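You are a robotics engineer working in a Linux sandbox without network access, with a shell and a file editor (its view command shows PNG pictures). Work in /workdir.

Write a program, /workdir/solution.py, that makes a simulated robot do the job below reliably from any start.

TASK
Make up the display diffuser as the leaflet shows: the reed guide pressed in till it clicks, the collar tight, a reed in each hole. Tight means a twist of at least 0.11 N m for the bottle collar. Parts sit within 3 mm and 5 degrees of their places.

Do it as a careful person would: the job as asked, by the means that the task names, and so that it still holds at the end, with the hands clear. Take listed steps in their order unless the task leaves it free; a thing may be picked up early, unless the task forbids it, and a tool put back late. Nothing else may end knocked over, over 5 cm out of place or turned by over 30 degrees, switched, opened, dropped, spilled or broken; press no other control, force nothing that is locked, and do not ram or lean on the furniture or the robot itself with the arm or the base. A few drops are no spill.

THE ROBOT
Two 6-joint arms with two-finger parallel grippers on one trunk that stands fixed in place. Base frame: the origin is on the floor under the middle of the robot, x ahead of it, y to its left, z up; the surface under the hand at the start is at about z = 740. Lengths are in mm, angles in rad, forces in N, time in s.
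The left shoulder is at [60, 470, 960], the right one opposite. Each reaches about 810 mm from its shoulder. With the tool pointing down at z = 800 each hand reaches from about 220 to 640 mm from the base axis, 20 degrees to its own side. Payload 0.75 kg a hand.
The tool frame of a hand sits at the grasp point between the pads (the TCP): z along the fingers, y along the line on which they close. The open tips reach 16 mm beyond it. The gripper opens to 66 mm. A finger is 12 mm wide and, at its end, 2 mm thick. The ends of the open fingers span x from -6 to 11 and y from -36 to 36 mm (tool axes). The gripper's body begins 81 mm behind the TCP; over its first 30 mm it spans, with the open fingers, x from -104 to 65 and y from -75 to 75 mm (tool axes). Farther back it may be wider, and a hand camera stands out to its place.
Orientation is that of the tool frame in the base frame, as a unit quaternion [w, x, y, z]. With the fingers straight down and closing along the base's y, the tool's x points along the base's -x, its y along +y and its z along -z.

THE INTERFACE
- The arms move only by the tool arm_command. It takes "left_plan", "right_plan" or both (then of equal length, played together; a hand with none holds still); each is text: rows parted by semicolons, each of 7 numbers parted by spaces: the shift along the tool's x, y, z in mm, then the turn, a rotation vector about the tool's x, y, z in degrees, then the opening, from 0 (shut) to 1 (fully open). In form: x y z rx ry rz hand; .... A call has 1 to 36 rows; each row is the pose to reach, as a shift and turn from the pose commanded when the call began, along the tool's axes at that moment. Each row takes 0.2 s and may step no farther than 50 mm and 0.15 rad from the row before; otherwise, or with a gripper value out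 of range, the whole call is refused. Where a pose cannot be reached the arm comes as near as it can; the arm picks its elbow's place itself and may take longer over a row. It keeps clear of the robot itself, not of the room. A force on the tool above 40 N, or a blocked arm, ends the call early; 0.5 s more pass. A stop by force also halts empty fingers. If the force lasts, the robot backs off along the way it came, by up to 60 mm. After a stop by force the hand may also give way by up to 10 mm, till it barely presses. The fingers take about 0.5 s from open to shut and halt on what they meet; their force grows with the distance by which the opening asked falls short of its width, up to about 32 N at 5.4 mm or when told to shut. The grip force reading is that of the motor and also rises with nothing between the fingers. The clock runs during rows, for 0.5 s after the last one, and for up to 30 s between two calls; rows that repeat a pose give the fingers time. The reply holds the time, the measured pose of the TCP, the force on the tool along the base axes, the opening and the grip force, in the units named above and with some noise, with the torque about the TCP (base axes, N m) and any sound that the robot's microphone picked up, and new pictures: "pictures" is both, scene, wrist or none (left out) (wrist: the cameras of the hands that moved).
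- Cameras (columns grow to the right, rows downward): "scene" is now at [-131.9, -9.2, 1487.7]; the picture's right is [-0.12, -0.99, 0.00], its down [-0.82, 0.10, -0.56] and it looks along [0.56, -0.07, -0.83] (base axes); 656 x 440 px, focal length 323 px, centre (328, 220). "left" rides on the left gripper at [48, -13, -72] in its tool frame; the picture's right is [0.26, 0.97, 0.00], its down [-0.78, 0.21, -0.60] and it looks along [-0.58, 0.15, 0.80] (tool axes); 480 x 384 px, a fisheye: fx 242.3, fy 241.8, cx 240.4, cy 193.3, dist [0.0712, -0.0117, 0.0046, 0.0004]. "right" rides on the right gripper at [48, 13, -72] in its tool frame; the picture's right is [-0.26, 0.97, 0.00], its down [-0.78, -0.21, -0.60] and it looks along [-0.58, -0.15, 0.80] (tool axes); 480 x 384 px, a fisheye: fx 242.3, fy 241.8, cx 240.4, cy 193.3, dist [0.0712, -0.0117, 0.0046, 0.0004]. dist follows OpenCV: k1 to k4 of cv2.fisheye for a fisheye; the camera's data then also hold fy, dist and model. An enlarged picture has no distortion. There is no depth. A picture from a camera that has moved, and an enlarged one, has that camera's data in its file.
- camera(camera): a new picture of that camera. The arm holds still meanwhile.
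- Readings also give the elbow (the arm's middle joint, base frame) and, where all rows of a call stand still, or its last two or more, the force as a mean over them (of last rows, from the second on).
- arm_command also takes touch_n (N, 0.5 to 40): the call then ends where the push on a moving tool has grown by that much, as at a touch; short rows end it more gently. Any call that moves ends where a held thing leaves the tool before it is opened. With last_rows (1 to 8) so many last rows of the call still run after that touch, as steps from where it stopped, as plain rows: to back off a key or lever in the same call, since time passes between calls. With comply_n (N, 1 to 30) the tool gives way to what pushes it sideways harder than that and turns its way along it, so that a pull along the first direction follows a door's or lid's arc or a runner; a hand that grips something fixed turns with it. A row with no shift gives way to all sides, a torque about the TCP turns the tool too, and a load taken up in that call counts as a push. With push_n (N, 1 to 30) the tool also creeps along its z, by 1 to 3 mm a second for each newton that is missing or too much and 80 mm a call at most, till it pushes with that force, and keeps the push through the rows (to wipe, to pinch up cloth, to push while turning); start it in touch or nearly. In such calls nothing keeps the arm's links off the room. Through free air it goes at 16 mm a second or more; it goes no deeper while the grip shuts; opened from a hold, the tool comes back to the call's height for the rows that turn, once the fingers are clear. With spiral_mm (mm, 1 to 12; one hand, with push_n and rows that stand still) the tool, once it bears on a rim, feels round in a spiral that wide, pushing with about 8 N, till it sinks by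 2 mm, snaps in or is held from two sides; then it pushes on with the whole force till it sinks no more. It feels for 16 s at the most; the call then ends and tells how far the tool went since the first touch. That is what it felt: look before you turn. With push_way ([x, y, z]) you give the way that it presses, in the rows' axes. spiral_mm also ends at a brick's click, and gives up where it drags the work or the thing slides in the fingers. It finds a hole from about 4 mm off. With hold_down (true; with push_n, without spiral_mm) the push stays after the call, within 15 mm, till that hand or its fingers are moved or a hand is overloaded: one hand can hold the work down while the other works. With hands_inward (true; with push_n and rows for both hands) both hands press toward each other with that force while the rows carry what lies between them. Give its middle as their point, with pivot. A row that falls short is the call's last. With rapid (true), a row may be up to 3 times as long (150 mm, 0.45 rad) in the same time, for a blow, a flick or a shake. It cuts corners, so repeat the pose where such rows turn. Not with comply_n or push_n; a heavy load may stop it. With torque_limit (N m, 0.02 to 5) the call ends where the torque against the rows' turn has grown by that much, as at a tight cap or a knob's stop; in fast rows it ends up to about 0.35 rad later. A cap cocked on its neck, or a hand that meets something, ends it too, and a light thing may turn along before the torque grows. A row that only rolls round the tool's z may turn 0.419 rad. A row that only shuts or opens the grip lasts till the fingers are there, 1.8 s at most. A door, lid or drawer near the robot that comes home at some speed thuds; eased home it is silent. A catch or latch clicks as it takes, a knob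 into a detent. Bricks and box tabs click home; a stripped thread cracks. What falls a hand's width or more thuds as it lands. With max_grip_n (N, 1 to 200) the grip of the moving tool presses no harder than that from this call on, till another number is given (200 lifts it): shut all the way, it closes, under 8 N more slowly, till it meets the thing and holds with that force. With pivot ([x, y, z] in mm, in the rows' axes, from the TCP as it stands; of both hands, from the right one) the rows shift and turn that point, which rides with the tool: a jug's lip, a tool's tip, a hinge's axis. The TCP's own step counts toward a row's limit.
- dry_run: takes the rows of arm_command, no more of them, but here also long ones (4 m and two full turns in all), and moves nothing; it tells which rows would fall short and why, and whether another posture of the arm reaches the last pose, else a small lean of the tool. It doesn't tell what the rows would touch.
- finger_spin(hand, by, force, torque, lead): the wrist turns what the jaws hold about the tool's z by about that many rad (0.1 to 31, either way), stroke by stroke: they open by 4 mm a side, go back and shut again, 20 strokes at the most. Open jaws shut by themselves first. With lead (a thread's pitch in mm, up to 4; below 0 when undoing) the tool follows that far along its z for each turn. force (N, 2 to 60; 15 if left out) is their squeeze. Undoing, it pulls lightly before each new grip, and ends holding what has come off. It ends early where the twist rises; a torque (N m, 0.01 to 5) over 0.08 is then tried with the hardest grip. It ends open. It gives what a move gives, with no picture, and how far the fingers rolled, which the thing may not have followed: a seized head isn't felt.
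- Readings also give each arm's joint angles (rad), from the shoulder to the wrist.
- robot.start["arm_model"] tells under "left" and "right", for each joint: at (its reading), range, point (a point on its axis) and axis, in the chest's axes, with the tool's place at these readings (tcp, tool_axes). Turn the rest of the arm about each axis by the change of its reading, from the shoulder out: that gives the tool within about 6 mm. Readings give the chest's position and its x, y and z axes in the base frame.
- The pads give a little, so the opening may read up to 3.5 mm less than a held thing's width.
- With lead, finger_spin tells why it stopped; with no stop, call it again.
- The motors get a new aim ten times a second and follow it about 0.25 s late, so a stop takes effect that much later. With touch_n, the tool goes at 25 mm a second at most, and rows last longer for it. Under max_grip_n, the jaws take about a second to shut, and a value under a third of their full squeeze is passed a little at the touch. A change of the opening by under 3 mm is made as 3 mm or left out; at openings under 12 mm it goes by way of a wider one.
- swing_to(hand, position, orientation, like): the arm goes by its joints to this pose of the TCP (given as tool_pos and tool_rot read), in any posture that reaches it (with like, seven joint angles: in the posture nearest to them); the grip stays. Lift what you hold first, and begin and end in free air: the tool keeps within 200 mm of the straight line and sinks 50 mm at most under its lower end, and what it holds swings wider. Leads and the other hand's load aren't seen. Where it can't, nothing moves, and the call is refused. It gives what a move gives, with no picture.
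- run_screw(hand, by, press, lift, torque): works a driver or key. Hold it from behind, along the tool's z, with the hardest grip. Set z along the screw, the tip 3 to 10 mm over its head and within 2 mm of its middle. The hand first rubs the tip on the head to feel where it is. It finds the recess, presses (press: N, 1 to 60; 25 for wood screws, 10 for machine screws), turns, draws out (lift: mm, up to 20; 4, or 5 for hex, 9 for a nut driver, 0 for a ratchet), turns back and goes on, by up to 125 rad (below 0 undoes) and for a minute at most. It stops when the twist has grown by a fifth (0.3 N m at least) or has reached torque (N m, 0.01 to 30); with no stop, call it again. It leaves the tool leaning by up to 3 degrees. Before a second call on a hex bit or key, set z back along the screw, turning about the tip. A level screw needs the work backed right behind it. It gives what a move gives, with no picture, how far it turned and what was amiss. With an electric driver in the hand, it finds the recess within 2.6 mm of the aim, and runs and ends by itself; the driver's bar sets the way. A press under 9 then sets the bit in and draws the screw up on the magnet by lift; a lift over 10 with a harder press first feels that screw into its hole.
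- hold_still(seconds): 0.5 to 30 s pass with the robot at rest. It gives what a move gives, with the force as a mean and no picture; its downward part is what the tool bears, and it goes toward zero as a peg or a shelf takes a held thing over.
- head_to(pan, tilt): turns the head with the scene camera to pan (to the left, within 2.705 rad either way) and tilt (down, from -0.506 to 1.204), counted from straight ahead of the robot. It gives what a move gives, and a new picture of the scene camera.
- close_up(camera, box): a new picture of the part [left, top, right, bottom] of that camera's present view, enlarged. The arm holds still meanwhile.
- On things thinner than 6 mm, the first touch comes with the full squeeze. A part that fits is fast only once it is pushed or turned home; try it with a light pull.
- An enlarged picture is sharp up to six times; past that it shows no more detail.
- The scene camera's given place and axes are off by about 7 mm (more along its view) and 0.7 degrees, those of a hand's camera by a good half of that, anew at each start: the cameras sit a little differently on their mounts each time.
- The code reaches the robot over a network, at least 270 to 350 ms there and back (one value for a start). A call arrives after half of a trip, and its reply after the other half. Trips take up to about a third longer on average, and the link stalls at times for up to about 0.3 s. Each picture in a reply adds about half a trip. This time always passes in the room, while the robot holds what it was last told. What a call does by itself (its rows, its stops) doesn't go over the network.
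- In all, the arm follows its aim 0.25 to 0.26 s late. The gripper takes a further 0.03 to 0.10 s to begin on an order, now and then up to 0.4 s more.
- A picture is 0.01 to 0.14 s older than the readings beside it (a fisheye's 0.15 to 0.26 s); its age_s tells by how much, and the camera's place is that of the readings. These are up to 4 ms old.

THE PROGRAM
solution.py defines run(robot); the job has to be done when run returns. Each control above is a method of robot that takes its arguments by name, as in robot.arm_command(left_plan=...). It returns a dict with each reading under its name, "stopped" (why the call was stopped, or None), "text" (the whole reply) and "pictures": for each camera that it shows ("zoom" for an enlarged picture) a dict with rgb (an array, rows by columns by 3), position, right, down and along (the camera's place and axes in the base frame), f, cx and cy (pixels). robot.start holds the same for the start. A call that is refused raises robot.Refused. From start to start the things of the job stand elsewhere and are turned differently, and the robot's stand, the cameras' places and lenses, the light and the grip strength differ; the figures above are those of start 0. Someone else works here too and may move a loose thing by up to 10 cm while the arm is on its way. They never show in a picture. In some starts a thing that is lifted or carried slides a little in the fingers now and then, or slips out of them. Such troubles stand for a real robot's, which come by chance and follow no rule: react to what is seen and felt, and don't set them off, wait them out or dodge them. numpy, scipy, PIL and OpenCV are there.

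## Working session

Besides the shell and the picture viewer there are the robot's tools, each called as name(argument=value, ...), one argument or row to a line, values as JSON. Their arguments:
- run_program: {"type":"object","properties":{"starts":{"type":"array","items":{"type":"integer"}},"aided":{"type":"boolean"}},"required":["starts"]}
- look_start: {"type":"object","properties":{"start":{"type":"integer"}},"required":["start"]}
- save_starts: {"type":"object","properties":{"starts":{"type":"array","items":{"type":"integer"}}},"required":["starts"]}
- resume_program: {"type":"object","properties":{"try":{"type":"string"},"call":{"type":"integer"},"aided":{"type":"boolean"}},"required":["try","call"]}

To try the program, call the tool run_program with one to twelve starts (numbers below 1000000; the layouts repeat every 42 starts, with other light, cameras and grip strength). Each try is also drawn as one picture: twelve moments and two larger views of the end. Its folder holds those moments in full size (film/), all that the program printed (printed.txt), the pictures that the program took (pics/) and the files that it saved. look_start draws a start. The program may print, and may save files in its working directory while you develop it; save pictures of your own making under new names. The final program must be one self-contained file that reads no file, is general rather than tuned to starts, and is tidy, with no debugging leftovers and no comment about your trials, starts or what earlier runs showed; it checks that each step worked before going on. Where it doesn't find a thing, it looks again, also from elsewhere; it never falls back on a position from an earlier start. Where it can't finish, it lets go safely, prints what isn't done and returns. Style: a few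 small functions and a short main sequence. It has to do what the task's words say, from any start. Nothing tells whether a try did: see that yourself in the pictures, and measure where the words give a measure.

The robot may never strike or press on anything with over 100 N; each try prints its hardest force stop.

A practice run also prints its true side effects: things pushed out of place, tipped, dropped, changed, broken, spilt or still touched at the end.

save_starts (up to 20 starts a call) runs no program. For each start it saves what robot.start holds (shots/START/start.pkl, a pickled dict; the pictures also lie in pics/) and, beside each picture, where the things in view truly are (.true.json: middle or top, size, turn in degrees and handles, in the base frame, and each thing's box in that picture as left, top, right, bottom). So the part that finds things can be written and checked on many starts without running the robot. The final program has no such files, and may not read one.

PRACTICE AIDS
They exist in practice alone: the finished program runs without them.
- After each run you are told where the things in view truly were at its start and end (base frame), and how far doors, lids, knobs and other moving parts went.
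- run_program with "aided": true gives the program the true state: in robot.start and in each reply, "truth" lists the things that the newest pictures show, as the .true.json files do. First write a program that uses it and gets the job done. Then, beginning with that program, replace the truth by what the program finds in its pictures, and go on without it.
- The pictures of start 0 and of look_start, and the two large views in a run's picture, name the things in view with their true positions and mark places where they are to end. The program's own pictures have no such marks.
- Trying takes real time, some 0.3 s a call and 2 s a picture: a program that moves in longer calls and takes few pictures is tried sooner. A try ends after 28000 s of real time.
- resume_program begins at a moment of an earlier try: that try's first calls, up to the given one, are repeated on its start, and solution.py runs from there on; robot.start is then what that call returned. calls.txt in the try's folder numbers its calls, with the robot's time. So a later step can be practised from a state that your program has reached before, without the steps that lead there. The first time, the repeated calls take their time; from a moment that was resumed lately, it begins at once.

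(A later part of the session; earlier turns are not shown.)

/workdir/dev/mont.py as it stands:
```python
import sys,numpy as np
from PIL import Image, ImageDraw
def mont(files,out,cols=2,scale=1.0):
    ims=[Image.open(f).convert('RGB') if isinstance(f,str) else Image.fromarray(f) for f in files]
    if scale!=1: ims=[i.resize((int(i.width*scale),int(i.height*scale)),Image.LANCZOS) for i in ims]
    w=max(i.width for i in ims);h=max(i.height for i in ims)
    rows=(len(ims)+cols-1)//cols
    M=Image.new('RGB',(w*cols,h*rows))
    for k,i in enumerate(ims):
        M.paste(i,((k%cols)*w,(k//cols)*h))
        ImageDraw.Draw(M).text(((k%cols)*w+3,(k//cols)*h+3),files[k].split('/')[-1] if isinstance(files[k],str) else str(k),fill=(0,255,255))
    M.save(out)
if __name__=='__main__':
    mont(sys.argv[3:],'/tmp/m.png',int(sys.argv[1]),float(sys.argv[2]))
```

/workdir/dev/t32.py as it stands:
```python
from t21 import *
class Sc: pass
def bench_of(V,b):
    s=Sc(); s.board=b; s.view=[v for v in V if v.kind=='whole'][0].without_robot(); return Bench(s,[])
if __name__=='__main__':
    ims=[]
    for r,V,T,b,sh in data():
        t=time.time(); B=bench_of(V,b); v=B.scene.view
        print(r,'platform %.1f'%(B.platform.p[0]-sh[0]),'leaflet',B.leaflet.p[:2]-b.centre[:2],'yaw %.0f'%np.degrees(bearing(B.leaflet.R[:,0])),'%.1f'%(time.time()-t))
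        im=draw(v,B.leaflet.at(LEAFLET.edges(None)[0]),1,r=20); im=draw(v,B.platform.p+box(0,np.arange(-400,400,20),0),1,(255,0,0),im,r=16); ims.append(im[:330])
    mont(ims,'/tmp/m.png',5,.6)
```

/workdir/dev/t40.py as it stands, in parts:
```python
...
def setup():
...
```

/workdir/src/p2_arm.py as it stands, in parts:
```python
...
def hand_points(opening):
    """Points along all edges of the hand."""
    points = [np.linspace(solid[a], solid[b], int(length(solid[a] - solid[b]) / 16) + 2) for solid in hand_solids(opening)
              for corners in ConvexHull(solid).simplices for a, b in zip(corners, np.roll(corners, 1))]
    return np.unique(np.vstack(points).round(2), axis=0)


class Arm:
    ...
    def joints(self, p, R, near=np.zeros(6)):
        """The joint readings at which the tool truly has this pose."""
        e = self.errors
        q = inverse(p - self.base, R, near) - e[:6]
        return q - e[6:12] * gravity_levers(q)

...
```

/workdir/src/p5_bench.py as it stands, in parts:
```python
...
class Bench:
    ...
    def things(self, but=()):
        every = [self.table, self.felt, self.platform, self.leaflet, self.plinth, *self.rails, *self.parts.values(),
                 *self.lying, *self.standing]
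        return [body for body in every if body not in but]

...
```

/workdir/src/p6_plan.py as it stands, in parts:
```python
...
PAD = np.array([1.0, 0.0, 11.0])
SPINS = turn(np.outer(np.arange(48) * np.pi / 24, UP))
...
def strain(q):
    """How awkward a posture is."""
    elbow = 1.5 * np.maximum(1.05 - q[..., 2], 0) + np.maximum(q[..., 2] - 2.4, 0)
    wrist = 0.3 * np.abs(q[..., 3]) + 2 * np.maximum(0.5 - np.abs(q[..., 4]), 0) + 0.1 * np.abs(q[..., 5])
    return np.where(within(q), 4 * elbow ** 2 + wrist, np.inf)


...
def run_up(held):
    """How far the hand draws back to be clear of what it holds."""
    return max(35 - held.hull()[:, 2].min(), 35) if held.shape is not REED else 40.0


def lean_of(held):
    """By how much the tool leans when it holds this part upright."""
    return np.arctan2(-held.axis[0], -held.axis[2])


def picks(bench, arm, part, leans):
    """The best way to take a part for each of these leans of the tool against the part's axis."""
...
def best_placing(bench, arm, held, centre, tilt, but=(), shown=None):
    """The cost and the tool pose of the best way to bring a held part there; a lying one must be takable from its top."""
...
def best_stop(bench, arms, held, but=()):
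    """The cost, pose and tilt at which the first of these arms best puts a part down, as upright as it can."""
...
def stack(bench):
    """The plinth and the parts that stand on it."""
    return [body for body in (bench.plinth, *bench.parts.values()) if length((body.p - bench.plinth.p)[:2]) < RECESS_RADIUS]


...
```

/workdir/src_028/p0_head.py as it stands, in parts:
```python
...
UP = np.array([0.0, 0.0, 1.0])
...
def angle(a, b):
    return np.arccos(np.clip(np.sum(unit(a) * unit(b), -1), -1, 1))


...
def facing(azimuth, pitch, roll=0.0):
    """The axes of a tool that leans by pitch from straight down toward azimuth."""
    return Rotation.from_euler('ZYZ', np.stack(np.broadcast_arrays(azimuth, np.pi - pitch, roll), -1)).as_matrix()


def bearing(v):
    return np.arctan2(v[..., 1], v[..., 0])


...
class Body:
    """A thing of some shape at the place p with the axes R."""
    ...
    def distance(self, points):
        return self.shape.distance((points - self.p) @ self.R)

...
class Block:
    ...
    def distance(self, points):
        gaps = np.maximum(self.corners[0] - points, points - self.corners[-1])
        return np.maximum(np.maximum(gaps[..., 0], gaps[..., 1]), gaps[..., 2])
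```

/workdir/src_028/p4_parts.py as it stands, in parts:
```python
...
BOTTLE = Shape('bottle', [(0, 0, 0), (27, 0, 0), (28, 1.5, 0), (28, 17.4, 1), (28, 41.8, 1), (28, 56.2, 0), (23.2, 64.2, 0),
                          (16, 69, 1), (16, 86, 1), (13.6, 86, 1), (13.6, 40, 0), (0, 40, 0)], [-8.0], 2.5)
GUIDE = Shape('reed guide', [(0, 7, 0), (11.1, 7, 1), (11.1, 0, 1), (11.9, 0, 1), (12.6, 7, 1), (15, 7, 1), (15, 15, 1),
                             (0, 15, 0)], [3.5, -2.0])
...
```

```bash
cd /workdir/dev; cat t40.py; cat lib.py; time python3 t55.py
```

```text
from t32 import *
class Rb: pass
def arms_of(n):
    r=Rb(); r.start=shot(n); return [Arm(r,'left'),Arm(r,'right')]
def setup():
  for r,V,T,b,sh in data():
    B=bench_of(V,b); B.arms=arms_of(0); tiles=[v for v in V if v.kind=='tile']
    for S in (BOTTLE,COLLAR,GUIDE):
        c=np.array(T[NAMES[S.name]]['centre'])+sh; t=T[NAMES[S.name]]['tilt']
        if t<3: R=np.eye(3)
        elif t>177: R=turn([np.pi,0,0])
        else:
            v=[v for v in V if v.kind!='whole' and v.shows(v.project(c[None]))[0]]; v=min(v,key=lambda v:length(v.p-c)/v.f[0]); R=B.resting(v,S,c,10).R
        B.parts[S]=Body(S,c,R)
    B.lying=[Body(REED,b.at(x,-190,762),frame(np.array([0,1.,0]))) for x in range(-44,45,22)]
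    yield r,B,T
if __name__=='__main__':
  for r,B,T in setup():
    if len(sys.argv)>1 and r[9:] not in sys.argv: continue
    print(r,'plinth',B.plinth.p)
    for S,centre,ml in ((BOTTLE,43,.75),(GUIDE,86.5,.45),(COLLAR,90,.45)):
        centre=B.plinth.p+centre*UP; part=B.parts[S]; t=time.time()
        try: a,p,R=vantage(B,nearest_first(B,part.p),part.p,170+S.height/2,20,[part]); o='vant %s %.0f'%(a.name,length(p+R@a.mount[0]-part.p))
        except Setback as e: o=str(e)
        builders=nearest_first(B,centre)[:1]
        try: pk,d=next_move(B,part,centre,ml); o+=' cost %.1f %s %s %d tool %d'%(pk.cost,d,pk.arm.name,round(np.degrees(lean_of(pk.held))),np.degrees(angle(pk.R[:,2],-UP)))
        except Setback as e: o+=' '+str(e)
        print('  ',S.name,part.p.round(),'tilt %.0f'%(np.degrees(angle(part.axis,UP))),o,'%.1fs'%(time.time()-t))
        B.parts[S]=Body(S,centre)
    print('   stroke',[(a.name,round(s[0],1),round(np.degrees(lean_of(s[1])))) for a in builders for s in [best_stroke(B,a,B.parts[COLLAR])]])
import glob,pickle,json,time,sys,os
sys.path.insert(0,'/workdir/dev')
for _f in sorted(glob.glob('/workdir/src/p*.py')): exec(compile(open(_f).read(),_f,'exec'))
from PIL import Image
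from mont import mont
np.set_printoptions(precision=2, suppress=True, linewidth=200)
def loadlog(n): return pickle.load(open(f'/workdir/runs/{n}/log.pkl','rb'))
def shot(n): return pickle.load(open(f'/workdir/shots/{n}/start.pkl','rb'))
def truth(n):
    T={}
    for f in glob.glob(f'/workdir/shots/{n}/pics/*.true.json'):
        for o in json.load(open(f))['things']: T[o['name']]=o
    return T
def draw(view,P,z=2,col=(0,255,0),im=None,r=14):
    if im is None: im=cv2.resize(view.rgb,None,fx=z,fy=z,interpolation=cv2.INTER_CUBIC)
    for u in view.project(np.asarray(P,float).reshape(-1,3)):
        if np.abs(u).max()<5000: cv2.circle(im,tuple(np.int32(((u+.5)*z-.5)*16)),r,col,-1,cv2.LINE_AA,4)
    return im
COL=[(200,0,0),(0,140,0),(0,0,220),(200,120,0),(150,0,150),(0,150,150),(0,0,0)]
def plot(series,title='',w=500,h=300,lines=False):
    im=np.full((h,w,3),255,np.uint8); S=[(np.asarray(x,float),np.asarray(y,float)) for x,y in series if len(x)]
    X=np.concatenate([s[0] for s in S]); Y=np.concatenate([s[1] for s in S]); x0,x1,y0,y1=X.min(),X.max()+1e-9,Y.min(),Y.max()+1e-9
    f=lambda x,y:np.int32(np.column_stack([45+(x-x0)/(x1-x0)*(w-55),h-20-(y-y0)/(y1-y0)*(h-40)]))
    for t in np.linspace(0,1,5):
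        u=f(np.array([x0+t*(x1-x0)]),np.array([y0+t*(y1-y0)]))[0]; cv2.line(im,(45,u[1]),(w,u[1]),(225,)*3); cv2.line(im,(u[0],20),(u[0],h-20),(225,)*3)
        cv2.putText(im,'%.3g'%(y0+t*(y1-y0)),(0,u[1]+4),0,.38,(0,0,0)); cv2.putText(im,'%.4g'%(x0+t*(x1-x0)),(u[0]-25,h-5),0,.38,(0,0,0))
    for k,(x,y) in enumerate(S):
        P=f(x,y)
        if lines: cv2.polylines(im,[P],False,COL[k%7],1,cv2.LINE_AA)
        else:
            for u in P: cv2.circle(im,tuple(u),2,COL[k%7],-1)
    cv2.putText(im,title,(60,14),0,.45,(0,0,0)); return im
def views_of(run):
    log=loadlog(run); out=[]; T=None; B=None
    for n,kw,r in log:
        if n=='mark' and kw['tag']=='view':
            v=View(list(log[r['index']][2]['pictures'].values())[0]).placed(r['p'],r['R']); v.kind=r['kind']; v.cam=r['cam']; v.solids=r['solids']; out.append(v)
        if n=='mark' and kw['tag']=='truth': T=r['truth']
        if n=='mark' and kw['tag']=='board': B=r
    b=Board(B['centre'][:2],np.arctan2(B['R'][1,0],B['R'][0,0])); shift=np.r_[b.centre[:2]-T['diffuser parts board']['centre'][:2],0]
    return out,T,b,shift
def state(run,n=None):
    G=globals()
    class U(pickle.Unpickler):
        def persistent_load(_,k): return None if k=='robot' else G[k]
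    fs=sorted(glob.glob(f'/workdir/runs/{run}/state_*.pkl'),key=lambda f:int(f.split('_')[-1][:-4]))
    if n is not None: fs=[f for f in fs if int(f.split('_')[-1][:-4])<=n]
    return U(open(fs[-1],'rb')).load()[3]
def view_of(log,n):
    r=next(r for k,kw,r in log if k!='mark' and r['n']==n); pic=list(r['pictures'].values())[0]
    return View(dict(pic,rgb=cv2.imdecode(pic['rgb'],1)))
def fit_views(log,m):
    out=[]
    for n,p,R,hid in m['views']:
        v=view_of(log,n).placed(p,R); v.hidden=np.unpackbits(hid)[:v.hidden.size].reshape(v.hidden.shape); out.append(v)
    return out
def fits(log,who=None): return [r for k,kw,r in log if k=='mark' and kw['tag']=='fit' and who in(None,r['who'])]
8 [340. -30.] B  [l lean 0 c0.0 -> [274. 102.] t0] [r lean 10 c0.3 fit c0.7 q3 1.27] R  [r lean 140 c2.7 -> [ 494. -338.] t90] [r lean -40 c1.7 -> [ 494. -338.] t0] [r lean 0 c0.6 fit c1.0 q3 1.20] C  [l lean -25 c1.6 -> [274. 102.] t0] [r lean 10 c1.1 fit c0.8 q3 1.22] stroke 4.8 0
5 [ 390. -130.] B  [r lean 90 c0.1 -> [ 534. -442.] t90] [r lean -40 c1.6 fit c1.0 q3 1.25] R  [r lean 20 c1.4 fit c0.8 q3 1.28] C  [l lean -25 c1.0 -> [334.  18.] t0] [r lean 0 c0.4 fit c0.7 q3 1.48] stroke 4.8 0
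10 [340. -80.] B  [r lean 20 c0.4 fit c0.7 q3 1.28] R  [r lean 85 c1.3 -> [ 490. -386.] t90] [r lean 50 c1.0 -> [ 490. -386.] t0] [r lean 0 c0.6 fit c1.0 q3 1.45] C  [r lean 20 c1.0 fit c0.7 q3 1.24] stroke 4.8 0
14 [490.  70.] B  [l lean 10 c0.1 fit c0.8 q3 1.02] R  [r lean 125 c3.6 -> [330. -46.] t90] [l lean -45 c2.0 -> [490. 294.] t0] [l lean 10 c0.9 fit c1.3 q3 0.96] C  [l lean -10 c0.5 fit c1.2 q3 0.98] stroke 2.2 5
9 [ 390. -130.] B  [r lean 15 c0.1 fit c0.7 q3 1.38] R  [r lean 145 c3.7 -> [ 534. -446.] t90] [r lean -40 c1.7 -> [ 534. -446.] t0] [r lean 0 c0.5 fit c0.9 q3 1.49] C  [r lean 20 c0.9 fit c0.7 q3 1.28] stroke 4.8 0
7 [340. -80.] B  [r lean -15 c0.5 fit c0.5 q3 1.30] R  [r lean 0 c1.1 fit c1.0 q3 1.45] C  [l lean -25 c1.3 -> [286.  46.] t0] [r lean 5 c0.6 fit c0.8 q3 1.45] stroke 4.8 0
0 [390.  70.] B  [l lean 0 c0.1 fit c0.6 q3 1.27] R  [l lean 0 c0.8 fit c0.9 q3 1.22] C  [l lean 0 c0.4 fit c0.7 q3 1.22] stroke 4.8 0
1 [440. 120.] B  [l lean 0 c0.0 fit c0.5 q3 1.28] R  [l lean -5 c0.9 fit c0.5 q3 1.15] C  [l lean 0 c0.4 fit c0.7 q3 1.23] stroke 4.8 0
2 [490.  20.] B  [l lean 15 c0.2 fit c1.2 q3 0.86] R  [l lean -15 c1.1 fit c2.1 q3 0.79] C  [l lean -15 c0.6 fit c1.9 q3 0.79] stroke 1.8 17
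3 [340.  70.] B  [l lean 0 c0.0 fit c0.7 q3 1.45] R  [l lean 0 c0.9 fit c1.0 q3 1.41] C  [l lean 25 c2.1 fit c0.8 q3 1.13] stroke 4.8 0
4 [490.  20.] B  [l lean 15 c0.2 fit c1.2 q3 0.86] R  [l lean -15 c1.3 fit c2.1 q3 0.79] C  [l lean -20 c0.7 fit c1.6 q3 0.95] stroke 1.8 17
6 [340.  20.] B  [l lean 0 c0.5 fit c0.6 q3 1.19] R  [l lean 0 c1.0 fit c1.0 q3 1.15] C  [l lean 0 c0.5 fit c0.8 q3 1.14] stroke 4.8 0
11 [340. -30.] B  [r lean 35 c0.5 fit c1.1 q3 1.14] R  [r lean 10 c1.6 fit c1.0 q3 1.22] C  [l lean 0 c0.4 -> [250.  90.] t0] [r lean 10 c1.1 fit c0.8 q3 1.22] stroke 4.8 0
12 [440. -80.] B  [r lean 25 c0.6 fit c1.1 q3 1.05] R  [l lean 5 c0.9 -> [298.  10.] t0] [r lean 0 c0.7 fit c0.9 q3 1.03] C  [r lean 0 c0.6 fit c0.8 q3 1.04] stroke 4.8 0
13 [440. -80.] B  [r lean 40 c0.9 fit c1.4 q3 1.12] R  XX no hand can take the reed guide C  [l lean 0 c0.4 -> [286.   6.] t0] [r lean 0 c0.4 fit c0.7 q3 1.04] stroke 4.8 0
15 [340. 120.] B  [l lean 25 c0.6 fit c0.8 q3 1.45] R  [l lean 0 c1.0 fit c0.9 q3 1.62] C  [l lean -20 c1.5 fit c0.6 q3 1.45] stroke 4.8 0
16 [390.  70.] B  [l lean 5 c0.2 fit c0.7 q3 1.28] R  [l lean 0 c0.7 fit c0.9 q3 1.22] C  [l lean 0 c0.4 fit c0.8 q3 1.22] stroke 4.8 0
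18 [340. -80.] B  [r lean 25 c0.4 fit c0.8 q3 1.22] R  [r lean -15 c1.3 fit c0.7 q3 1.30] C  [l lean 5 c0.8 -> [290.  70.] t0] [r lean 5 c0.6 fit c0.8 q3 1.45] stroke 4.8 0
real	1m50.483s
user	1m49.955s
sys	0m1.402s
```

```bash
cd /workdir/dev; cat > t56.py <<'E'
from t40 import *
for r,B,T in setup():
    if r[9:]!='13': continue
    sh=np.r_[B.board.centre[:2]-T['diffuser parts board']['centre'][:2],0]
    for a in B.arms: a.errors[12:15]=sh
    print(r,sh,B.board.centre,B.plinth.p,B.platform.p,B.leaflet.p)
    for k,v in T.items(): print(k,v['centre'],v['tilt'],v['yaw'])
    for S,b in B.parts.items(): print(S.name,b.p,b.axis)
    B.parts[BOTTLE]=Body(BOTTLE,B.plinth.p+43*UP)
    part=B.parts[GUIDE]
    leans = [lean for lean in np.radians(np.arange(-175, 181, 5)) if abs(abs(lean) - angle(part.axis, UP)) < 1.1]
    for a in B.arms:
        pk=picks(B,a,part,leans); print(a.name,[(round(np.degrees(lean_of(p.held))),round(p.cost,1)) for p in pk])
        for p in pk[:3]:
            print(best_stop(B,[a,B.arms[1]],p.held,[part])[0], best_placing(B,a,p.held,B.plinth.p+86*UP,0,[part,*stack(B)])[0])
E
python3 t56.py; grep -n "pick\|STEP" ../runs/028_start13/trace.txt | head -20; ls ../runs | tail -30
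```

```text
026_start13 [-4.  6.  0.] [426. -94.   0.] [436. -74. 756.] [173.   0. 836.] [ 663.61 -101.59  739.99]
diffuser bottle [480.0, 100.0, 792.0] 0 55.0
diffuser reed [474.0, -290.0, 762.0] 90 -180.0
reed guide [540.0, -10.0, 747.0] 0 133.0
bottle collar [397.0, 141.0, 761.0] 0 130.0
teak plinth [440.0, -80.0, 761.0] 0 -90.0
diffuser parts board [430.0, -100.0, 751.0] 0 -90.0
diffuser leaflet [758.0, -103.0, 873.0] 0 -86.0
bottle [476. 106. 792.] [0. 0. 1.]
collar [393. 147. 761.] [0. 0. 1.]
reed guide [536.  -4. 747.] [0. 0. 1.]
left []
right []
38:  98  231.6 STEP survey
80: 144  350.8 STEP seat_bottle
85: 145  350.8  take(pick(right cost 0.8 lean 35 grip -8.0), bottle@[480.2 100.1 792.5] tilt 0.6 m4.2 s0.72 n202)
126: 205  450.0 STEP seat_guide
133: 206  450.0  take(pick(left cost 10.2 lean -30 grip 3.5), reed guide@[540.1 -10.8 748.1] tilt 0.2 m3.7 s0.71 n84)
161: 249  539.8  take(pick(right cost 0.5 lean 0 grip 3.5), reed guide@[285.5  -3.2 749. ] tilt 0.1 m4.3 s0.99 n67)
228: 331  665.3 STEP screw_collar
235: 332  665.3  take(pick(left cost 0.3 lean 0 grip 2.0), collar@[394.7 141.8 762.5] tilt 0.6 m6.1 s0.73 n192)
263: 372  737.2  take(pick(right cost 0.4 lean 0 grip 2.0), collar@[289.    0.1 753.4] tilt 0.6 m6.2 s0.74 n192)
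398: 564 1041.5 STEP add_reed
414: 579 1078.2  take(pick(right cost 0.8 lean 90 grip 92.0), reed@[ 383.1 -287.8  762.5] tilt 90.0, left)
446: 632 1165.4 STEP add_reed
449: 633 1165.4  take(pick(right cost 0.7 lean 90 grip 92.0), reed@[ 404.9 -286.8  762.5] tilt 90.0, left)
481: 685 1253.3 STEP add_reed
484: 686 1253.3  take(pick(right cost 0.8 lean 90 grip 92.0), reed@[ 427.8 -287.8  762.5] tilt 90.0, left)
516: 741 1345.5 STEP add_reed
519: 742 1345.5  take(pick(right cost 0.7 lean 90 grip 92.0), reed@[ 449.6 -291.8  762.5] tilt 90.0, left)
551: 791 1429.0 STEP add_reed
554: 792 1429.0  take(pick(right cost 0.3 lean 90 grip 92.0), reed@[ 470.4 -290.8  762.5] tilt 90.0, left)
026_start0
026_start1
026_start11
026_start12
026_start13
026_start15
026_start16
026_start18
026_start2
026_start3
026_start4
026_start6
027_start0
027_start11
027_start13
027_start17
027_start19
027_start3
028_start0
028_start10
028_start11
028_start13
028_start14
028_start17
028_start19
028_start2
028_start3
028_start5
028_start7
028_start8
```

```bash
cd /workdir/dev; cat > t56.py <<'E'
from t40 import *
for r,B,T in setup():
    if r[9:]!='13': continue
    sh=np.r_[B.board.centre[:2]-T['diffuser parts board']['centre'][:2],0]
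    for a in B.arms: a.errors[12:15]=sh
    B.parts[BOTTLE]=Body(BOTTLE,B.plinth.p+43*UP)
    part=B.parts[GUIDE]; part.p[2]=747.5
    axes = facing(bearing(part.axis), np.pi - angle(part.axis, UP)) @ SPINS
    names=['table','felt','platform','leaflet','plinth','r1','r2','bottle','collar','guide']+['reed']*5
    for a in B.arms:
      for lean in np.radians([-60,-50,-40,-30,-20,-10,0,10,20,30,40,50,60]):
        own=facing(0,lean).T
        held,R=Body(part.shape,PAD-3.5*own[:,2],own),axes@own.T
        p=part.p-R@held.p
        st=np.maximum(*(strain(a.joints(p-k*R[...,2],R)) for k in (0,run_up(held))))
        points=hand_points(45); points=np.vstack([points,points[::3]-20*UP,points[::3]-40*UP]); margin=np.minimum(3-.07*points[:,2],10)
        cloud=p[:,None]+points@np.swapaxes(R,1,2)
        rooms=np.array([np.min(b.distance(cloud)-margin,-1) for b in B.things([part])]); nm=[n for n,b in zip(names,B.things()) if b is not part]
        ok=np.isfinite(st)
        if ok.any():
            k=np.argmax(np.where(ok,rooms.min(0),-99)); print(a.name,round(np.degrees(lean)),ok.sum(),'strain %.1f'%st[k],'room %.1f'%rooms[:,k].min(),nm[rooms[:,k].argmin()],a.joints(p[k],R[k]))
E
python3 t56.py; sed -n 133,160p ../runs/028_start13/trace.txt | cut -c1-220
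```

```text
left -60 10 strain 0.6 room -43.5 felt [-0.58  1.16  1.02 -1.44  0.72 -1.22]
left -50 10 strain 0.5 room -22.8 felt [-0.93  1.08  1.06  1.15  0.55  1.58]
left -40 10 strain 0.7 room -5.0 plinth [-0.82  1.02  1.09  0.31  0.35  2.73]
left -30 6 strain 0.7 room -1.6 felt [-0.81  1.1   0.84  0.12  0.68  2.91]
left 30 7 strain 0.7 room -3.7 bottle [-0.83  1.12  0.79  0.23  0.73 -0.44]
left 40 11 strain 0.5 room -4.6 plinth [-0.82  1.02  1.08  0.3   0.36 -0.41]
left 50 11 strain 1.0 room -4.8 felt [-0.79  0.99  1.25 -0.    0.02  0.  ]
left 60 11 strain 0.5 room -19.1 felt [-0.92  1.06  1.24 -1.3  -0.47  0.99]
right -60 11 strain 0.6 room -43.5 felt [0.55 1.12 1.1  1.47 0.74 1.15]
right -50 13 strain 0.7 room -21.3 felt [0.56 1.16 0.89 1.04 0.86 1.5 ]
right -40 11 strain 0.5 room -21.7 bottle [ 0.91  1.09  0.95 -0.76  0.72 -1.88]
right -30 10 strain 0.6 room -9.8 bottle [0.69 1.08 0.89 0.36 0.73 2.44]
right 30 10 strain 1.2 room -9.9 bottle [ 0.87  1.16  0.73 -0.44  0.9   0.95]
right 40 12 strain 0.5 room -23.3 bottle [ 0.69  0.99  1.15  0.6   0.4  -0.84]
right 50 13 strain 0.7 room -14.3 bottle [ 0.56  1.16  0.88  1.04  0.86 -1.64]
right 60 12 strain 0.7 room -24.5 bottle [ 0.55  1.12  1.1   1.47  0.74 -1.98]
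 206  450.0  take(pick(left cost 10.2 lean -30 grip 3.5), reed guide@[540.1 -10.8 748.1] tilt 0.2 m3.7 s0.71 n84)
 206  450.0   travel(right, [ 310. -470. 1050.], z[ 0.  0. -1.])
 211  467.3   grip(left, 45.00) -> 
 211  467.3   travel(left, [516.7   9.1 790.9], z[ 0.41 -0.29 -0.86])
 217  483.6   fit take 1 reed guide@[543.  -10.4 750.5] tilt 0.9 m4.4 s0.88 n59 d [2.8 0.5 2.3] TRUE [540.0, -10.0, 747.0] tilt 0 yaw 133.0 0.2s
 217  483.6   clasp(left, reed guide@[543.  -10.4 750.5] tilt 0.9 m4.4 s0.88 n59, reed guide@[ 3.3 -6.  14. ] tilt 150.0, z[ 0.42 -0.3  -0.86])
 222  493.2    poise left tries 3 miss [0.84 0.88 0.11] F [-3.1  3.1  1.5] q [-0.82  1.07  0.89  0.18  0.66  2.83]
 226  497.1    feel(left, [ 2.5 -1.8 -5.1]) -> True
 226  497.1     went [ 1.85 -2.25 -4.49] F [-6.5  6.6  2.1] w 45.0
 227  499.1    grip(left, 0) -> 
 229  502.5  check_grip(left)
 231  503.8   fit check_grip 1 reed guide@[524.4   5.3 777.5] tilt 10.5 m3.2 s0.80 n41 d [ 0.1  1.2 -0.1] TRUE [525.0, 4.0, 775.0] tilt 11 yaw 137.0 0.2s
 231  503.8  put_down(left, right)
 231  503.8   travel(left, [292.5  10.4 779.6], z[-0.58 -0.29 -0.76])
 236  520.8   poise left tries 1 miss [ 0.9  -0.57  1.14] F [-1.2  2.8  1.5] q [-0.86  0.99  1.13 -0.7   1.31 -0.95]
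 240  524.9   feel(left, [ -0.  -0. -16.]) -> False
 240  524.9    went [-0.2  -0.59 -2.58] F [-4.2  5.8  5.7] w 28.1
 240  524.9   let_go(left)
 242  527.5    grip(left, 45.00) -> 
 243  528.9  locate(reed guide)
 243  528.9   inspect(reed guide@[288.6  -1.5 753. ] tilt 0.5)
 244  530.3    grip(left, 66.00) -> 
 244  530.3    travel(left, [279.6   5.4 848.8], z[ 0. -0. -1.])
 249  539.8    fit inspect 1 reed guide@[285.5  -3.2 749. ] tilt 0.1 m4.3 s0.99 n67 d [-3.1 -1.8 -3.9] TRUE [287.0, -5.0, 747.0] tilt 0 yaw 11.0 0.2s
 249  539.8    fit inspect 1 reed guide@[285.5  -3.2 749. ] tilt 0.4 m4.2 s0.98 n66 d [ 0.  0. -0.] TRUE [287.0, -5.0, 747.0] tilt 0 yaw 11.0 0.2s
 249  539.8    fit inspect 1 collar@[283.8  -2.5 757.2] tilt 18.2 m1.2 s0.22 n199 d [-0.   0.   0.1] TRUE [394.0, 141.0, 761.0] tilt 0 yaw 130.0 0.2s
 249  539.8   = inspect reed guide@[285.5  -3.2 749. ] tilt 0.1 m4.3 s0.99 n67
 249  539.8  = locate reed guide@[285.5  -3.2 749. ] tilt 0.1 m4.3 s0.99 n67
```

View /workdir/shots/13/pics/000_scene.png

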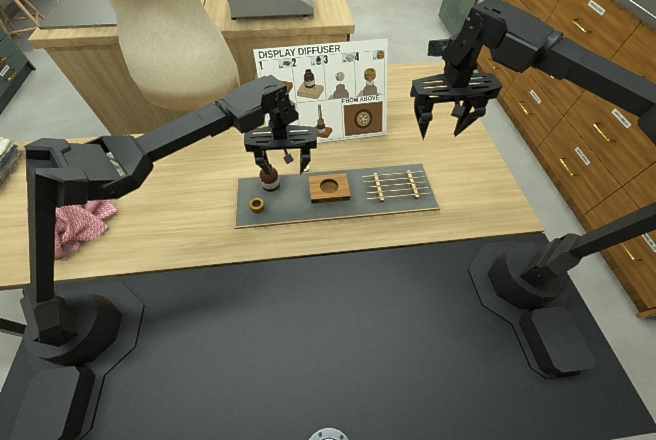

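```bash
cd /workdir; for r in 2 14; do echo == $r; grep -n "pick(\|STEP\|PRINT\|poise\|best_stroke\|twists" runs/028_start$r/trace.txt | grep -v "add_reed" | cut -c1-200 | head -60; done
```

```text
== 2
40: 103  250.8 STEP survey
75: 139  344.2 STEP seat_bottle
80: 140  344.2  take(pick(left cost 0.1 lean 5 grip -8.0), bottle@[552.9 191.9 791.6] tilt 0.6 m4.6 s0.77 n203)
86: 145  356.6 PRINT Setback: the bottle is no longer where it was
107: 169  421.3  take(pick(left cost 0.1 lean 0 grip -8.0), bottle@[516.  239.4 791.9] tilt 0.7 m4.9 s0.82 n203)
112: 177  436.1    poise left tries 2 miss [-0.13  0.01  1.15] F [ 0.2 -1.   1.5] q [-0.49  0.73  1.33  0.02  1.05 -0.04]
120: 190  457.0   poise left tries 1 miss [ 1.2  -1.43  2.89] F [ 1.1 -0.8  0.9] q [-1.04  0.8   1.21  0.02  1.09  0.02]
134: 210  498.7  take(pick(right cost 0.3 lean 20 grip -8.0), bottle@[340.9  21.4 784.1] tilt 0.6 m4.9 s0.80 n206)
139: 220  519.9    poise right tries 3 miss [-0.15 -0.49 -0.49] F [-3.9 -5.4  2.1] q [ 1.06  0.74  1.42 -0.02  0.64 -0.01]
154: 237  546.4  poise right tries 1 miss [ 0.09 -0.37 -0.89] F [-2.9 -4.8  0.2] q [ 0.9   1.07  0.66 -0.16  1.09  0.41]
163: 249  566.5  poise right tries 6 miss [ 0.31 -0.42 -0.48] F [-2.2 -2.7  0. ] q [ 0.9   1.07  0.66 -0.16  1.09  0.41]
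170: 262  591.2  poise right tries 10 miss [2.25 1.66 4.29] F [-1.   0.2  0.6] q [ 0.9   1.05  0.67 -0.17  1.08  0.42]
173: 281  622.3  poise right tries 10 miss [0.74 2.23 2.68] F [-0.1 -0.3  0.8] q [ 0.9   1.06  0.66 -0.16  1.09  0.41]
180: 294  646.5  poise right tries 10 miss [-0.81  0.34 -1.22] F [-1.3 -2.1 -1. ] q [ 0.9   1.05  0.69 -0.16  1.07  0.41]
187: 301  658.5  poise right tries 4 miss [ 0.27  0.43 -0.26] F [ 3.   3.7 -0.2] q [ 0.9   1.05  0.7  -0.16  1.07  0.42]
196: 311  673.9  poise right tries 4 miss [ 0.16 -0.22  1.2 ] F [1.8 1.2 0. ] q [ 0.89  1.05  0.69 -0.16  1.07  0.42]
203: 319  687.8  poise right tries 5 miss [-0.02  0.43  0.73] F [1.5 1.9 0.1] q [ 0.9   1.05  0.68 -0.16  1.08  0.42]
206: 332  708.3  poise right tries 6 miss [ 0.69 -0.17 -0.48] F [2.8 2.8 0. ] q [ 0.9   1.05  0.7  -0.17  1.07  0.42]
213: 339  720.1  poise right tries 4 miss [-0.15  0.07 -0.22] F [2.7 3.2 0.6] q [ 0.9   1.08  0.63 -0.16  1.13  0.41]
216: 345  730.2  poise right tries 3 miss [-0.07 -0.47  0.04] F [-1.  -0.4 -0.3] q [ 0.89  1.08  0.62 -0.15  1.14  0.4 ]
218: 345  730.2 PRINT Setback: the bottle does not go in
222: 349  742.1   poise right tries 1 miss [0.87 0.82 1.68] F [-0.3  0.7 -0.2] q [ 1.    0.61  1.65 -0.    0.55 -0.06]
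239: 370  781.6  take(pick(right cost 0.3 lean 20 grip -8.0), bottle@[340.2 -40.  781.1] tilt 0.5 m4.5 s0.76 n205)
244: 378  799.3    poise right tries 2 miss [ 0.23 -0.17  0.05] F [-1.6 -3.5  0.6] q [ 1.02  0.62  1.66 -0.07  0.53  0.11]
259: 400  838.6  poise right tries 7 miss [-0.13 -0.48 -0.63] F [-3.4 -5.5 -0.4] q [ 0.9   1.06  0.68 -0.16  1.09  0.42]
268: 410  854.0  poise right tries 4 miss [-0.35 -0.25  0.04] F [1.9 2.9 0.7] q [ 0.9   1.05  0.69 -0.17  1.08  0.42]
277: 420  868.7  poise right tries 3 miss [-0.22  0.29  1.37] F [-2.8 -3.3  0.8] q [ 0.9   1.06  0.66 -0.16  1.1   0.42]
284: 431  889.2  poise right tries 8 miss [-0.17  0.79 -0.11] F [ 2.1  3.6 -0.9] q [ 0.9   1.05  0.68 -0.17  1.08  0.42]
287: 437  898.9  poise right tries 3 miss [0.01 0.49 0.27] F [-1.4 -1.2  0.3] q [ 0.9   1.05  0.69 -0.17  1.08  0.42]
296: 454  923.4  poise right tries 5 miss [ 0.44 -0.38  0.83] F [-6.8 -8.7 -0.1] q [ 0.9   1.06  0.67 -0.16  1.1   0.41]
305: 463  936.6  poise right tries 3 miss [0.46 0.07 1.68] F [-3.8 -4.9 -0.3] q [ 0.9   1.05  0.68 -0.17  1.09  0.42]
312: 469  946.5  poise right tries 3 miss [-0.24  0.12  0.03] F [ 2.   3.3 -0.2] q [ 0.9   1.06  0.67 -0.16  1.09  0.41]
326: 493  973.7 STEP seat_guide
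333: 494  973.7  take(pick(left cost 0.7 lean 0 grip 3.5), reed guide@[412.4 182.1 758. ] tilt 0.4 m4.6 s0.98 n66)
339: 507 1010.7    poise left tries 1 miss [ 0.11 -0.23 -0.51] F [ 1.  -0.4  1.7] q [-0.7   0.62  1.65  0.02  0.84  1.02]
347: 520 1032.2   poise left tries 1 miss [-0.28 -0.4  -0.11] F [-0.4 -0.3  0.6] q [-1.03  0.85  1.23  0.01  1.03 -0.1 ]
362: 535 1069.3  take(pick(right cost 1.1 lean 20 grip 3.5), reed guide@[337.8  16.8 747.5] tilt 0.3 m4.4 s0.97 n67)
367: 545 1092.2    poise right tries 2 miss [ 0.06 -1.05 -0.28] F [-3.2 -4.2  1.1] q [ 1.05  0.78  1.43  0.02  0.58 -0.11]
382: 564 1124.8  poise right tries 4 miss [-0.2   0.03  0.53] F [-8.2 -7.1  0.7] q [ 0.84  1.01  0.62  0.06  1.16 -0.23]
389: 573 1141.3  poise right tries 6 miss [-0.6   0.45  0.05] F [-0.3 -0.4  0.7] q [ 0.84  1.    0.64  0.05  1.15 -0.23]
392: 583 1154.7  poise right tries 2 miss [-0.18  0.01 -1.38] F [3.6 4.  0.8] q [ 0.84  1.    0.63  0.05  1.15 -0.23]
401: 594 1172.2  poise right tries 5 miss [ 0.62 -0.26 -0.85] F [2.4 2.  1.5] q [ 0.83  1.01  0.62  0.07  1.16 -0.24]
409: 608 1208.6  poise right tries 11 miss [-258.57 -312.12  -73.02] F [ 2.2  1.6 -2.1] q [ 0.82 -0.01  2.67  0.14  0.21 -0.31]
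417: 622 1251.4  poise right tries 11 miss [-265.87 -313.4   -70.48] F [ 1.3  2.9 -1.8] q [ 0.82 -0.03  2.68  0.16  0.22 -0.32]
425: 636 1294.0  poise right tries 11 miss [-261.95 -314.92  -71.78] F [ 0.9  2.9 -2.1] q [ 0.83 -0.01  2.66  0.14  0.22 -0.31]
433: 650 1336.8  poise right tries 11 miss [-259.52 -318.39  -71.28] F [ 1.9  2.4 -1.8] q [ 0.83 -0.    2.66  0.13  0.21 -0.29]
441: 664 1379.8  poise right tries 11 miss [-258.89 -320.91  -67.28] F [ 1.7  2.1 -1.9] q [ 0.84 -0.01  2.66  0.13  0.22 -0.27]
443: 664 1379.8 PRINT Setback: the reed guide does not go in
447: 668 1391.9   poise right tries 1 miss [-0.8  -0.91 -0.82] F [-2.  -1.4  1.4] q [1.01 0.71 1.54 0.03 0.62 0.06]
475: 704 1469.8  take(pick(right cost 1.3 lean -20 grip 3.5), reed guide@[332.9 -18.3 745.6] tilt 0.3 m4.3 s0.99 n67)
480: 713 1490.4    poise right tries 1 miss [ 0.05 -0.39 -0.59] F [-1.7 -2.9  1.6] q [ 1.15  0.99  1.   -0.32  1.33 -0.98]
495: 731 1521.5 PRINT Setback: the bottle is not where it was
499: 736 1537.7   poise right tries 1 miss [1.06 0.24 1.94] F [-1.8 -1.4  0.9] q [0.87 0.93 1.13 0.29 1.26 0.88]
519: 760 1583.7  take(pick(right cost 1.0 lean 20 grip 3.5), reed guide@[336.5 -39.4 749.5] tilt 0.4 m4.4 s0.99 n67)
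524: 770 1605.5    poise right tries 2 miss [-0.29 -0.34 -0.58] F [-2.4 -4.6  1.4] q [ 1.01  0.64  1.71 -0.04  0.44  0.02]
539: 791 1642.7  poise right tries 5 miss [ 0.5  -0.04 -1.16] F [2.8 3.6 1.4] q [ 0.82  1.02  0.6   0.09  1.18 -0.39]
546: 799 1656.9  poise right tries 5 miss [-0.51  0.42 -0.6 ] F [-3.3 -2.   0. ] q [ 0.83  1.03  0.58  0.09  1.22 -0.38]
553: 804 1665.0  poise right tries 2 miss [-0.4  -0.15 -0.01] F [0.3 0.5 1.1] q [ 0.81  1.01  0.62  0.16  1.21 -0.4 ]
560: 815 1686.2  poise right tries 8 miss [-0.13  0.21  0.28] F [2.9 3.7 0.9] q [ 0.81  1.02  0.59  0.15  1.22 -0.4 ]
563: 823 1700.5  poise right tries 5 miss [ 0.09  0.11 -0.08] F [-0.8 -2.1 -0.1] q [ 0.81  1.02  0.59  0.14  1.22 -0.4 ]
== 14
40: 100  230.7 STEP survey
75: 139  327.5 STEP seat_bottle
80: 140  327.5  take(pick(left cost 0.1 lean 5 grip -8.0), bottle@[558.  216.1 794.7] tilt 0.5 m4.8 s0.75 n203)
85: 149  349.2    poise left tries 2 miss [0.06 0.05 0.05] F [ 0.4 -1.5  1.6] q [-0.48  0.83  1.15  0.01  1.06  0.07]
100: 169  380.4  poise left tries 5 miss [-0.18  0.25  0.71] F [-1.6  0.9  1. ] q [-0.77  0.95  0.85  0.04  1.25 -0.21]
107: 175  389.6  poise left tries 3 miss [-0.6   0.11  1.33] F [-2.4  1.8  0.5] q [-0.77  0.95  0.85  0.04  1.25 -0.2 ]
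121: 200  415.6 STEP seat_guide
128: 201  415.6  take(pick(right cost 2.9 lean -120 grip 3.5), reed guide@[595.5 -30.9 755.4] tilt 89.5 m5.9 s0.76 n180)
134: 215  454.6    poise right tries 1 miss [-0.15 -0.09 -0.01] F [-8.  -7.   2.3] q [ 0.73  1.14  0.76 -0.17  0.68 -2.5 ]
142: 229  481.3   poise right tries 1 miss [-0.09  0.03 -0.74] F [-3.7 -4.5  1.5] q [0.86 0.91 1.21 0.52 1.1  1.3 ]
156: 244  502.7  take(pick(left cost 1.9 lean -40 grip 3.5), reed guide@[333.6 -14.3 756.9] tilt 89.1 m4.5 s0.85 n100)
162: 260  549.2    poise left tries 2 miss [ 0.71 -0.74  0.17] F [-2.1  1.5  1.9] q [-1.18  0.71  1.89 -0.78 -0.44  0.55]
170: 276  585.9   poise left tries 1 miss [0.75 0.34 0.95] F [-5.7  1.7  2.6] q [-0.22  0.98  1.09 -0.49  1.47 -0.67]
184: 291  608.1  take(pick(left cost 0.8 lean 5 grip 3.5), reed guide@[503.3 269.6 757.1] tilt 0.3 m4.5 s0.97 n67)
189: 299  622.7    poise left tries 1 miss [-0.78 -0.49  0.26] F [-4.   1.1  0.9] q [-0.44  0.66  1.58  0.03  0.8  -0.04]
204: 317  651.4  poise left tries 3 miss [ 0.22 -0.14  0.52] F [ 1.  -1.6  1.6] q [-0.77  0.92  0.76  0.07  1.37 -0.35]
211: 323  661.2  poise left tries 3 miss [-0.01 -0.24 -0.02] F [ 2.9 -2.3  0.7] q [-0.77  0.88  0.83  0.06  1.3  -0.34]
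214: 331  670.6  poise left tries 1 miss [-0.11  0.   -0.82] F [-0.4  0.6  1.5] q [-0.77  0.88  0.83  0.07  1.3  -0.34]
223: 341  682.9  poise left tries 2 miss [-0.31  0.44 -1.61] F [-1.8  0.4  0.7] q [-0.78  0.9   0.8   0.08  1.34 -0.35]
230: 347  692.2  poise left tries 3 miss [-0.53  0.02 -0.65] F [ 2.2 -2.3  1. ] q [-0.77  0.88  0.83  0.06  1.31 -0.34]
247: 368  719.5  poise left tries 2 miss [ 0.64 -0.2   0.71] F [-1.7  1.7  0.5] q [-0.76  0.82  0.94  0.02  1.17  0.07]
272: 390  742.0 STEP screw_collar
279: 391  742.0  take(pick(left cost 0.4 lean -5 grip 2.0), collar@[332.9 302.3 752.4] tilt 0.2 m6.4 s0.71 n192)
284: 400  762.7    poise left tries 1 miss [-0.71 -0.32 -0.44] F [0.1 0.1 2.1] q [-0.56  0.39  2.15 -0.    0.67 -0.12]
299: 419  798.2  poise left tries 4 miss [ 0.5  -0.29  1.79] F [-0.3 -0.1  1.1] q [-0.78  0.89  0.78  0.08  1.37  2.79]
306: 425  807.6  poise left tries 3 miss [0.25 0.39 0.68] F [-0.9  0.1  0.8] q [-0.78  0.89  0.78  0.08  1.37  2.79]
311: 439  822.6 twists [0.06] drag inf F [ 3.8 -4.3  7.9]
315: 442  826.6  best_stroke(left, collar@[488.6  69.5 853.3] tilt 0.1)
316: 442  826.6  = best_stroke [2.20, collar@[10.2 -4.  13. ] tilt 174.3, z[ 0.09  0.03 -1.  ]]
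328: 452  846.5   poise left tries 2 miss [ 0.86 -0.47 -1.6 ] F [-2.3  0.3 -0.1] q [-0.79  0.95  0.71  0.12  1.43 -1.1 ]
334: 465  866.9  twists [0.09, 0.1, 0.11, 0.08, 0.09, 0.14] drag 0.095 F [-3.   1.8 11.2]
337: 468  871.0  best_stroke(left, collar@[488.7  72.9 837.7] tilt 1.1)
338: 468  871.0  = best_stroke [2.80, collar@[10.2 -4.  13. ] tilt 174.3, z[ 0.08  0.06 -1.  ]]
350: 478  889.1   poise left tries 2 miss [-0.27  0.8  -2.62] F [ 1.4 -0.6 -0.7] q [-0.8   0.98  0.65  0.13  1.49 -1.41]
356: 493  913.5  twists [0.11, 0.08, 0.1, 0.03, 0.08, 0.08, 0.07] drag 0.08 F [-4.6  3.3 16.8]
359: 496  917.6  best_stroke(left, collar@[487.4  71.5 843.6] tilt 0.5)
360: 496  917.6  = best_stroke [2.60, collar@[10.2 -4.  13. ] tilt 174.3, z[ 0.09  0.05 -1.  ]]
372: 505  933.7   poise left tries 1 miss [-0.2  -0.16  1.13] F [ 2.1 -0.8  1.7] q [-0.8   0.95  0.7   0.12  1.45 -1.3 ]
378: 520  957.8  twists [0.1, 0.09, 0.07, 0.08, 0.1, 0.09, 0.14] drag 0.08 F [-2.   2.6 18.4]
381: 523  961.9  best_stroke(left, collar@[486.3  71.9 844.9] tilt 0.2)
382: 523  961.9  = best_stroke [2.60, collar@[10.2 -4.  13. ] tilt 174.3, z[ 0.09  0.05 -1.  ]]
394: 534  981.5   poise left tries 3 miss [ 0.7  -0.25  0.25] F [1.2 1.1 2.5] q [-0.8   0.95  0.71  0.13  1.44 -1.31]
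400: 549 1004.6  twists [0.1, 0.11, 0.07, 0.1, 0.1, 0.12, 0.11] drag 0.08 F [-3.5  3.3 17.7]
403: 552 1008.8  best_stroke(left, collar@[485.6  73.5 840.7] tilt 0.6)
404: 552 1008.8  = best_stroke [3.00, collar@[10.2 -4.  13. ] tilt 174.3, z[ 0.07  0.07 -1.  ]]
416: 563 1029.4   poise left tries 3 miss [ 0.6  -0.74 -0.06] F [ 2.7 -3.1  0.8] q [-0.8   0.97  0.67  0.13  1.47 -1.5 ]
422: 580 1056.7  twists [0.09, 0.09, 0.06, 0.09, 0.12, 0.09, 0.1, 0.1] drag 0.08 F [ 1.4 -0.6 15.4]
425: 583 1060.7  best_stroke(left, collar@[484.6  72.2 838.9] tilt 0.2)
426: 583 1060.7  = best_stroke [3.00, collar@[ 9.2 -4.  13. ] tilt 174.3, z[ 0.07  0.07 -1.  ]]
438: 593 1079.5   poise left tries 2 miss [-0.21 -0.43 -0.56] F [ 3.2 -3.5  1.1] q [-0.8   0.96  0.7   0.13  1.46 -1.51]
444: 610 1106.3  twists [0.11, 0.06, 0.07, 0.11, 0.07, 0.13, 0.22, 0.23] drag 0.08 F [-2.8  3.1 15.7]
447: 613 1110.1  best_stroke(left, collar@[482.4  76.  835.6] tilt 0.7)
448: 613 1110.1  = best_stroke [4.80, collar@[ 9. -3. 13.] tilt 180.0, z[-0.  0. -1.]]
460: 623 1129.8   poise left tries 2 miss [ 0.79 -0.65  1.14] F [ 1.6 -1.3  1.7] q [-0.76  0.96  0.69  0.03  1.47 -2.36]
466: 633 1143.0  twists [0.32, 0.3, 0.36] drag 0.08 F [ 4.3 -3.6 18. ]
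469: 636 1147.0  best_stroke(left, collar@[482.   75.6 841.9] tilt 0.2)
470: 636 1147.0  = best_stroke [4.80, collar@[ 9. -3. 13.] tilt 180.0, z[-0.  0. -1.]]
496: 653 1184.5  take(pick(right cost 0.8 lean 90 grip 92.0), reed@[ 434.8 -135.6  762.5] tilt 90.0, left)
501: 664 1208.6    poise right tries 3 miss [-0.31  1.19  0.13] F [-1.   0.8  1.8] q [ 0.6   0.62  1.66 -0.08  0.88  2.14]
515: 684 1247.3  poise right tries 5 miss [ 0.67  0.19 -0.03] F [0.2 0.2 2.3] q [ 0.94  0.61  1.39 -0.08 -0.41  0.  ]
```

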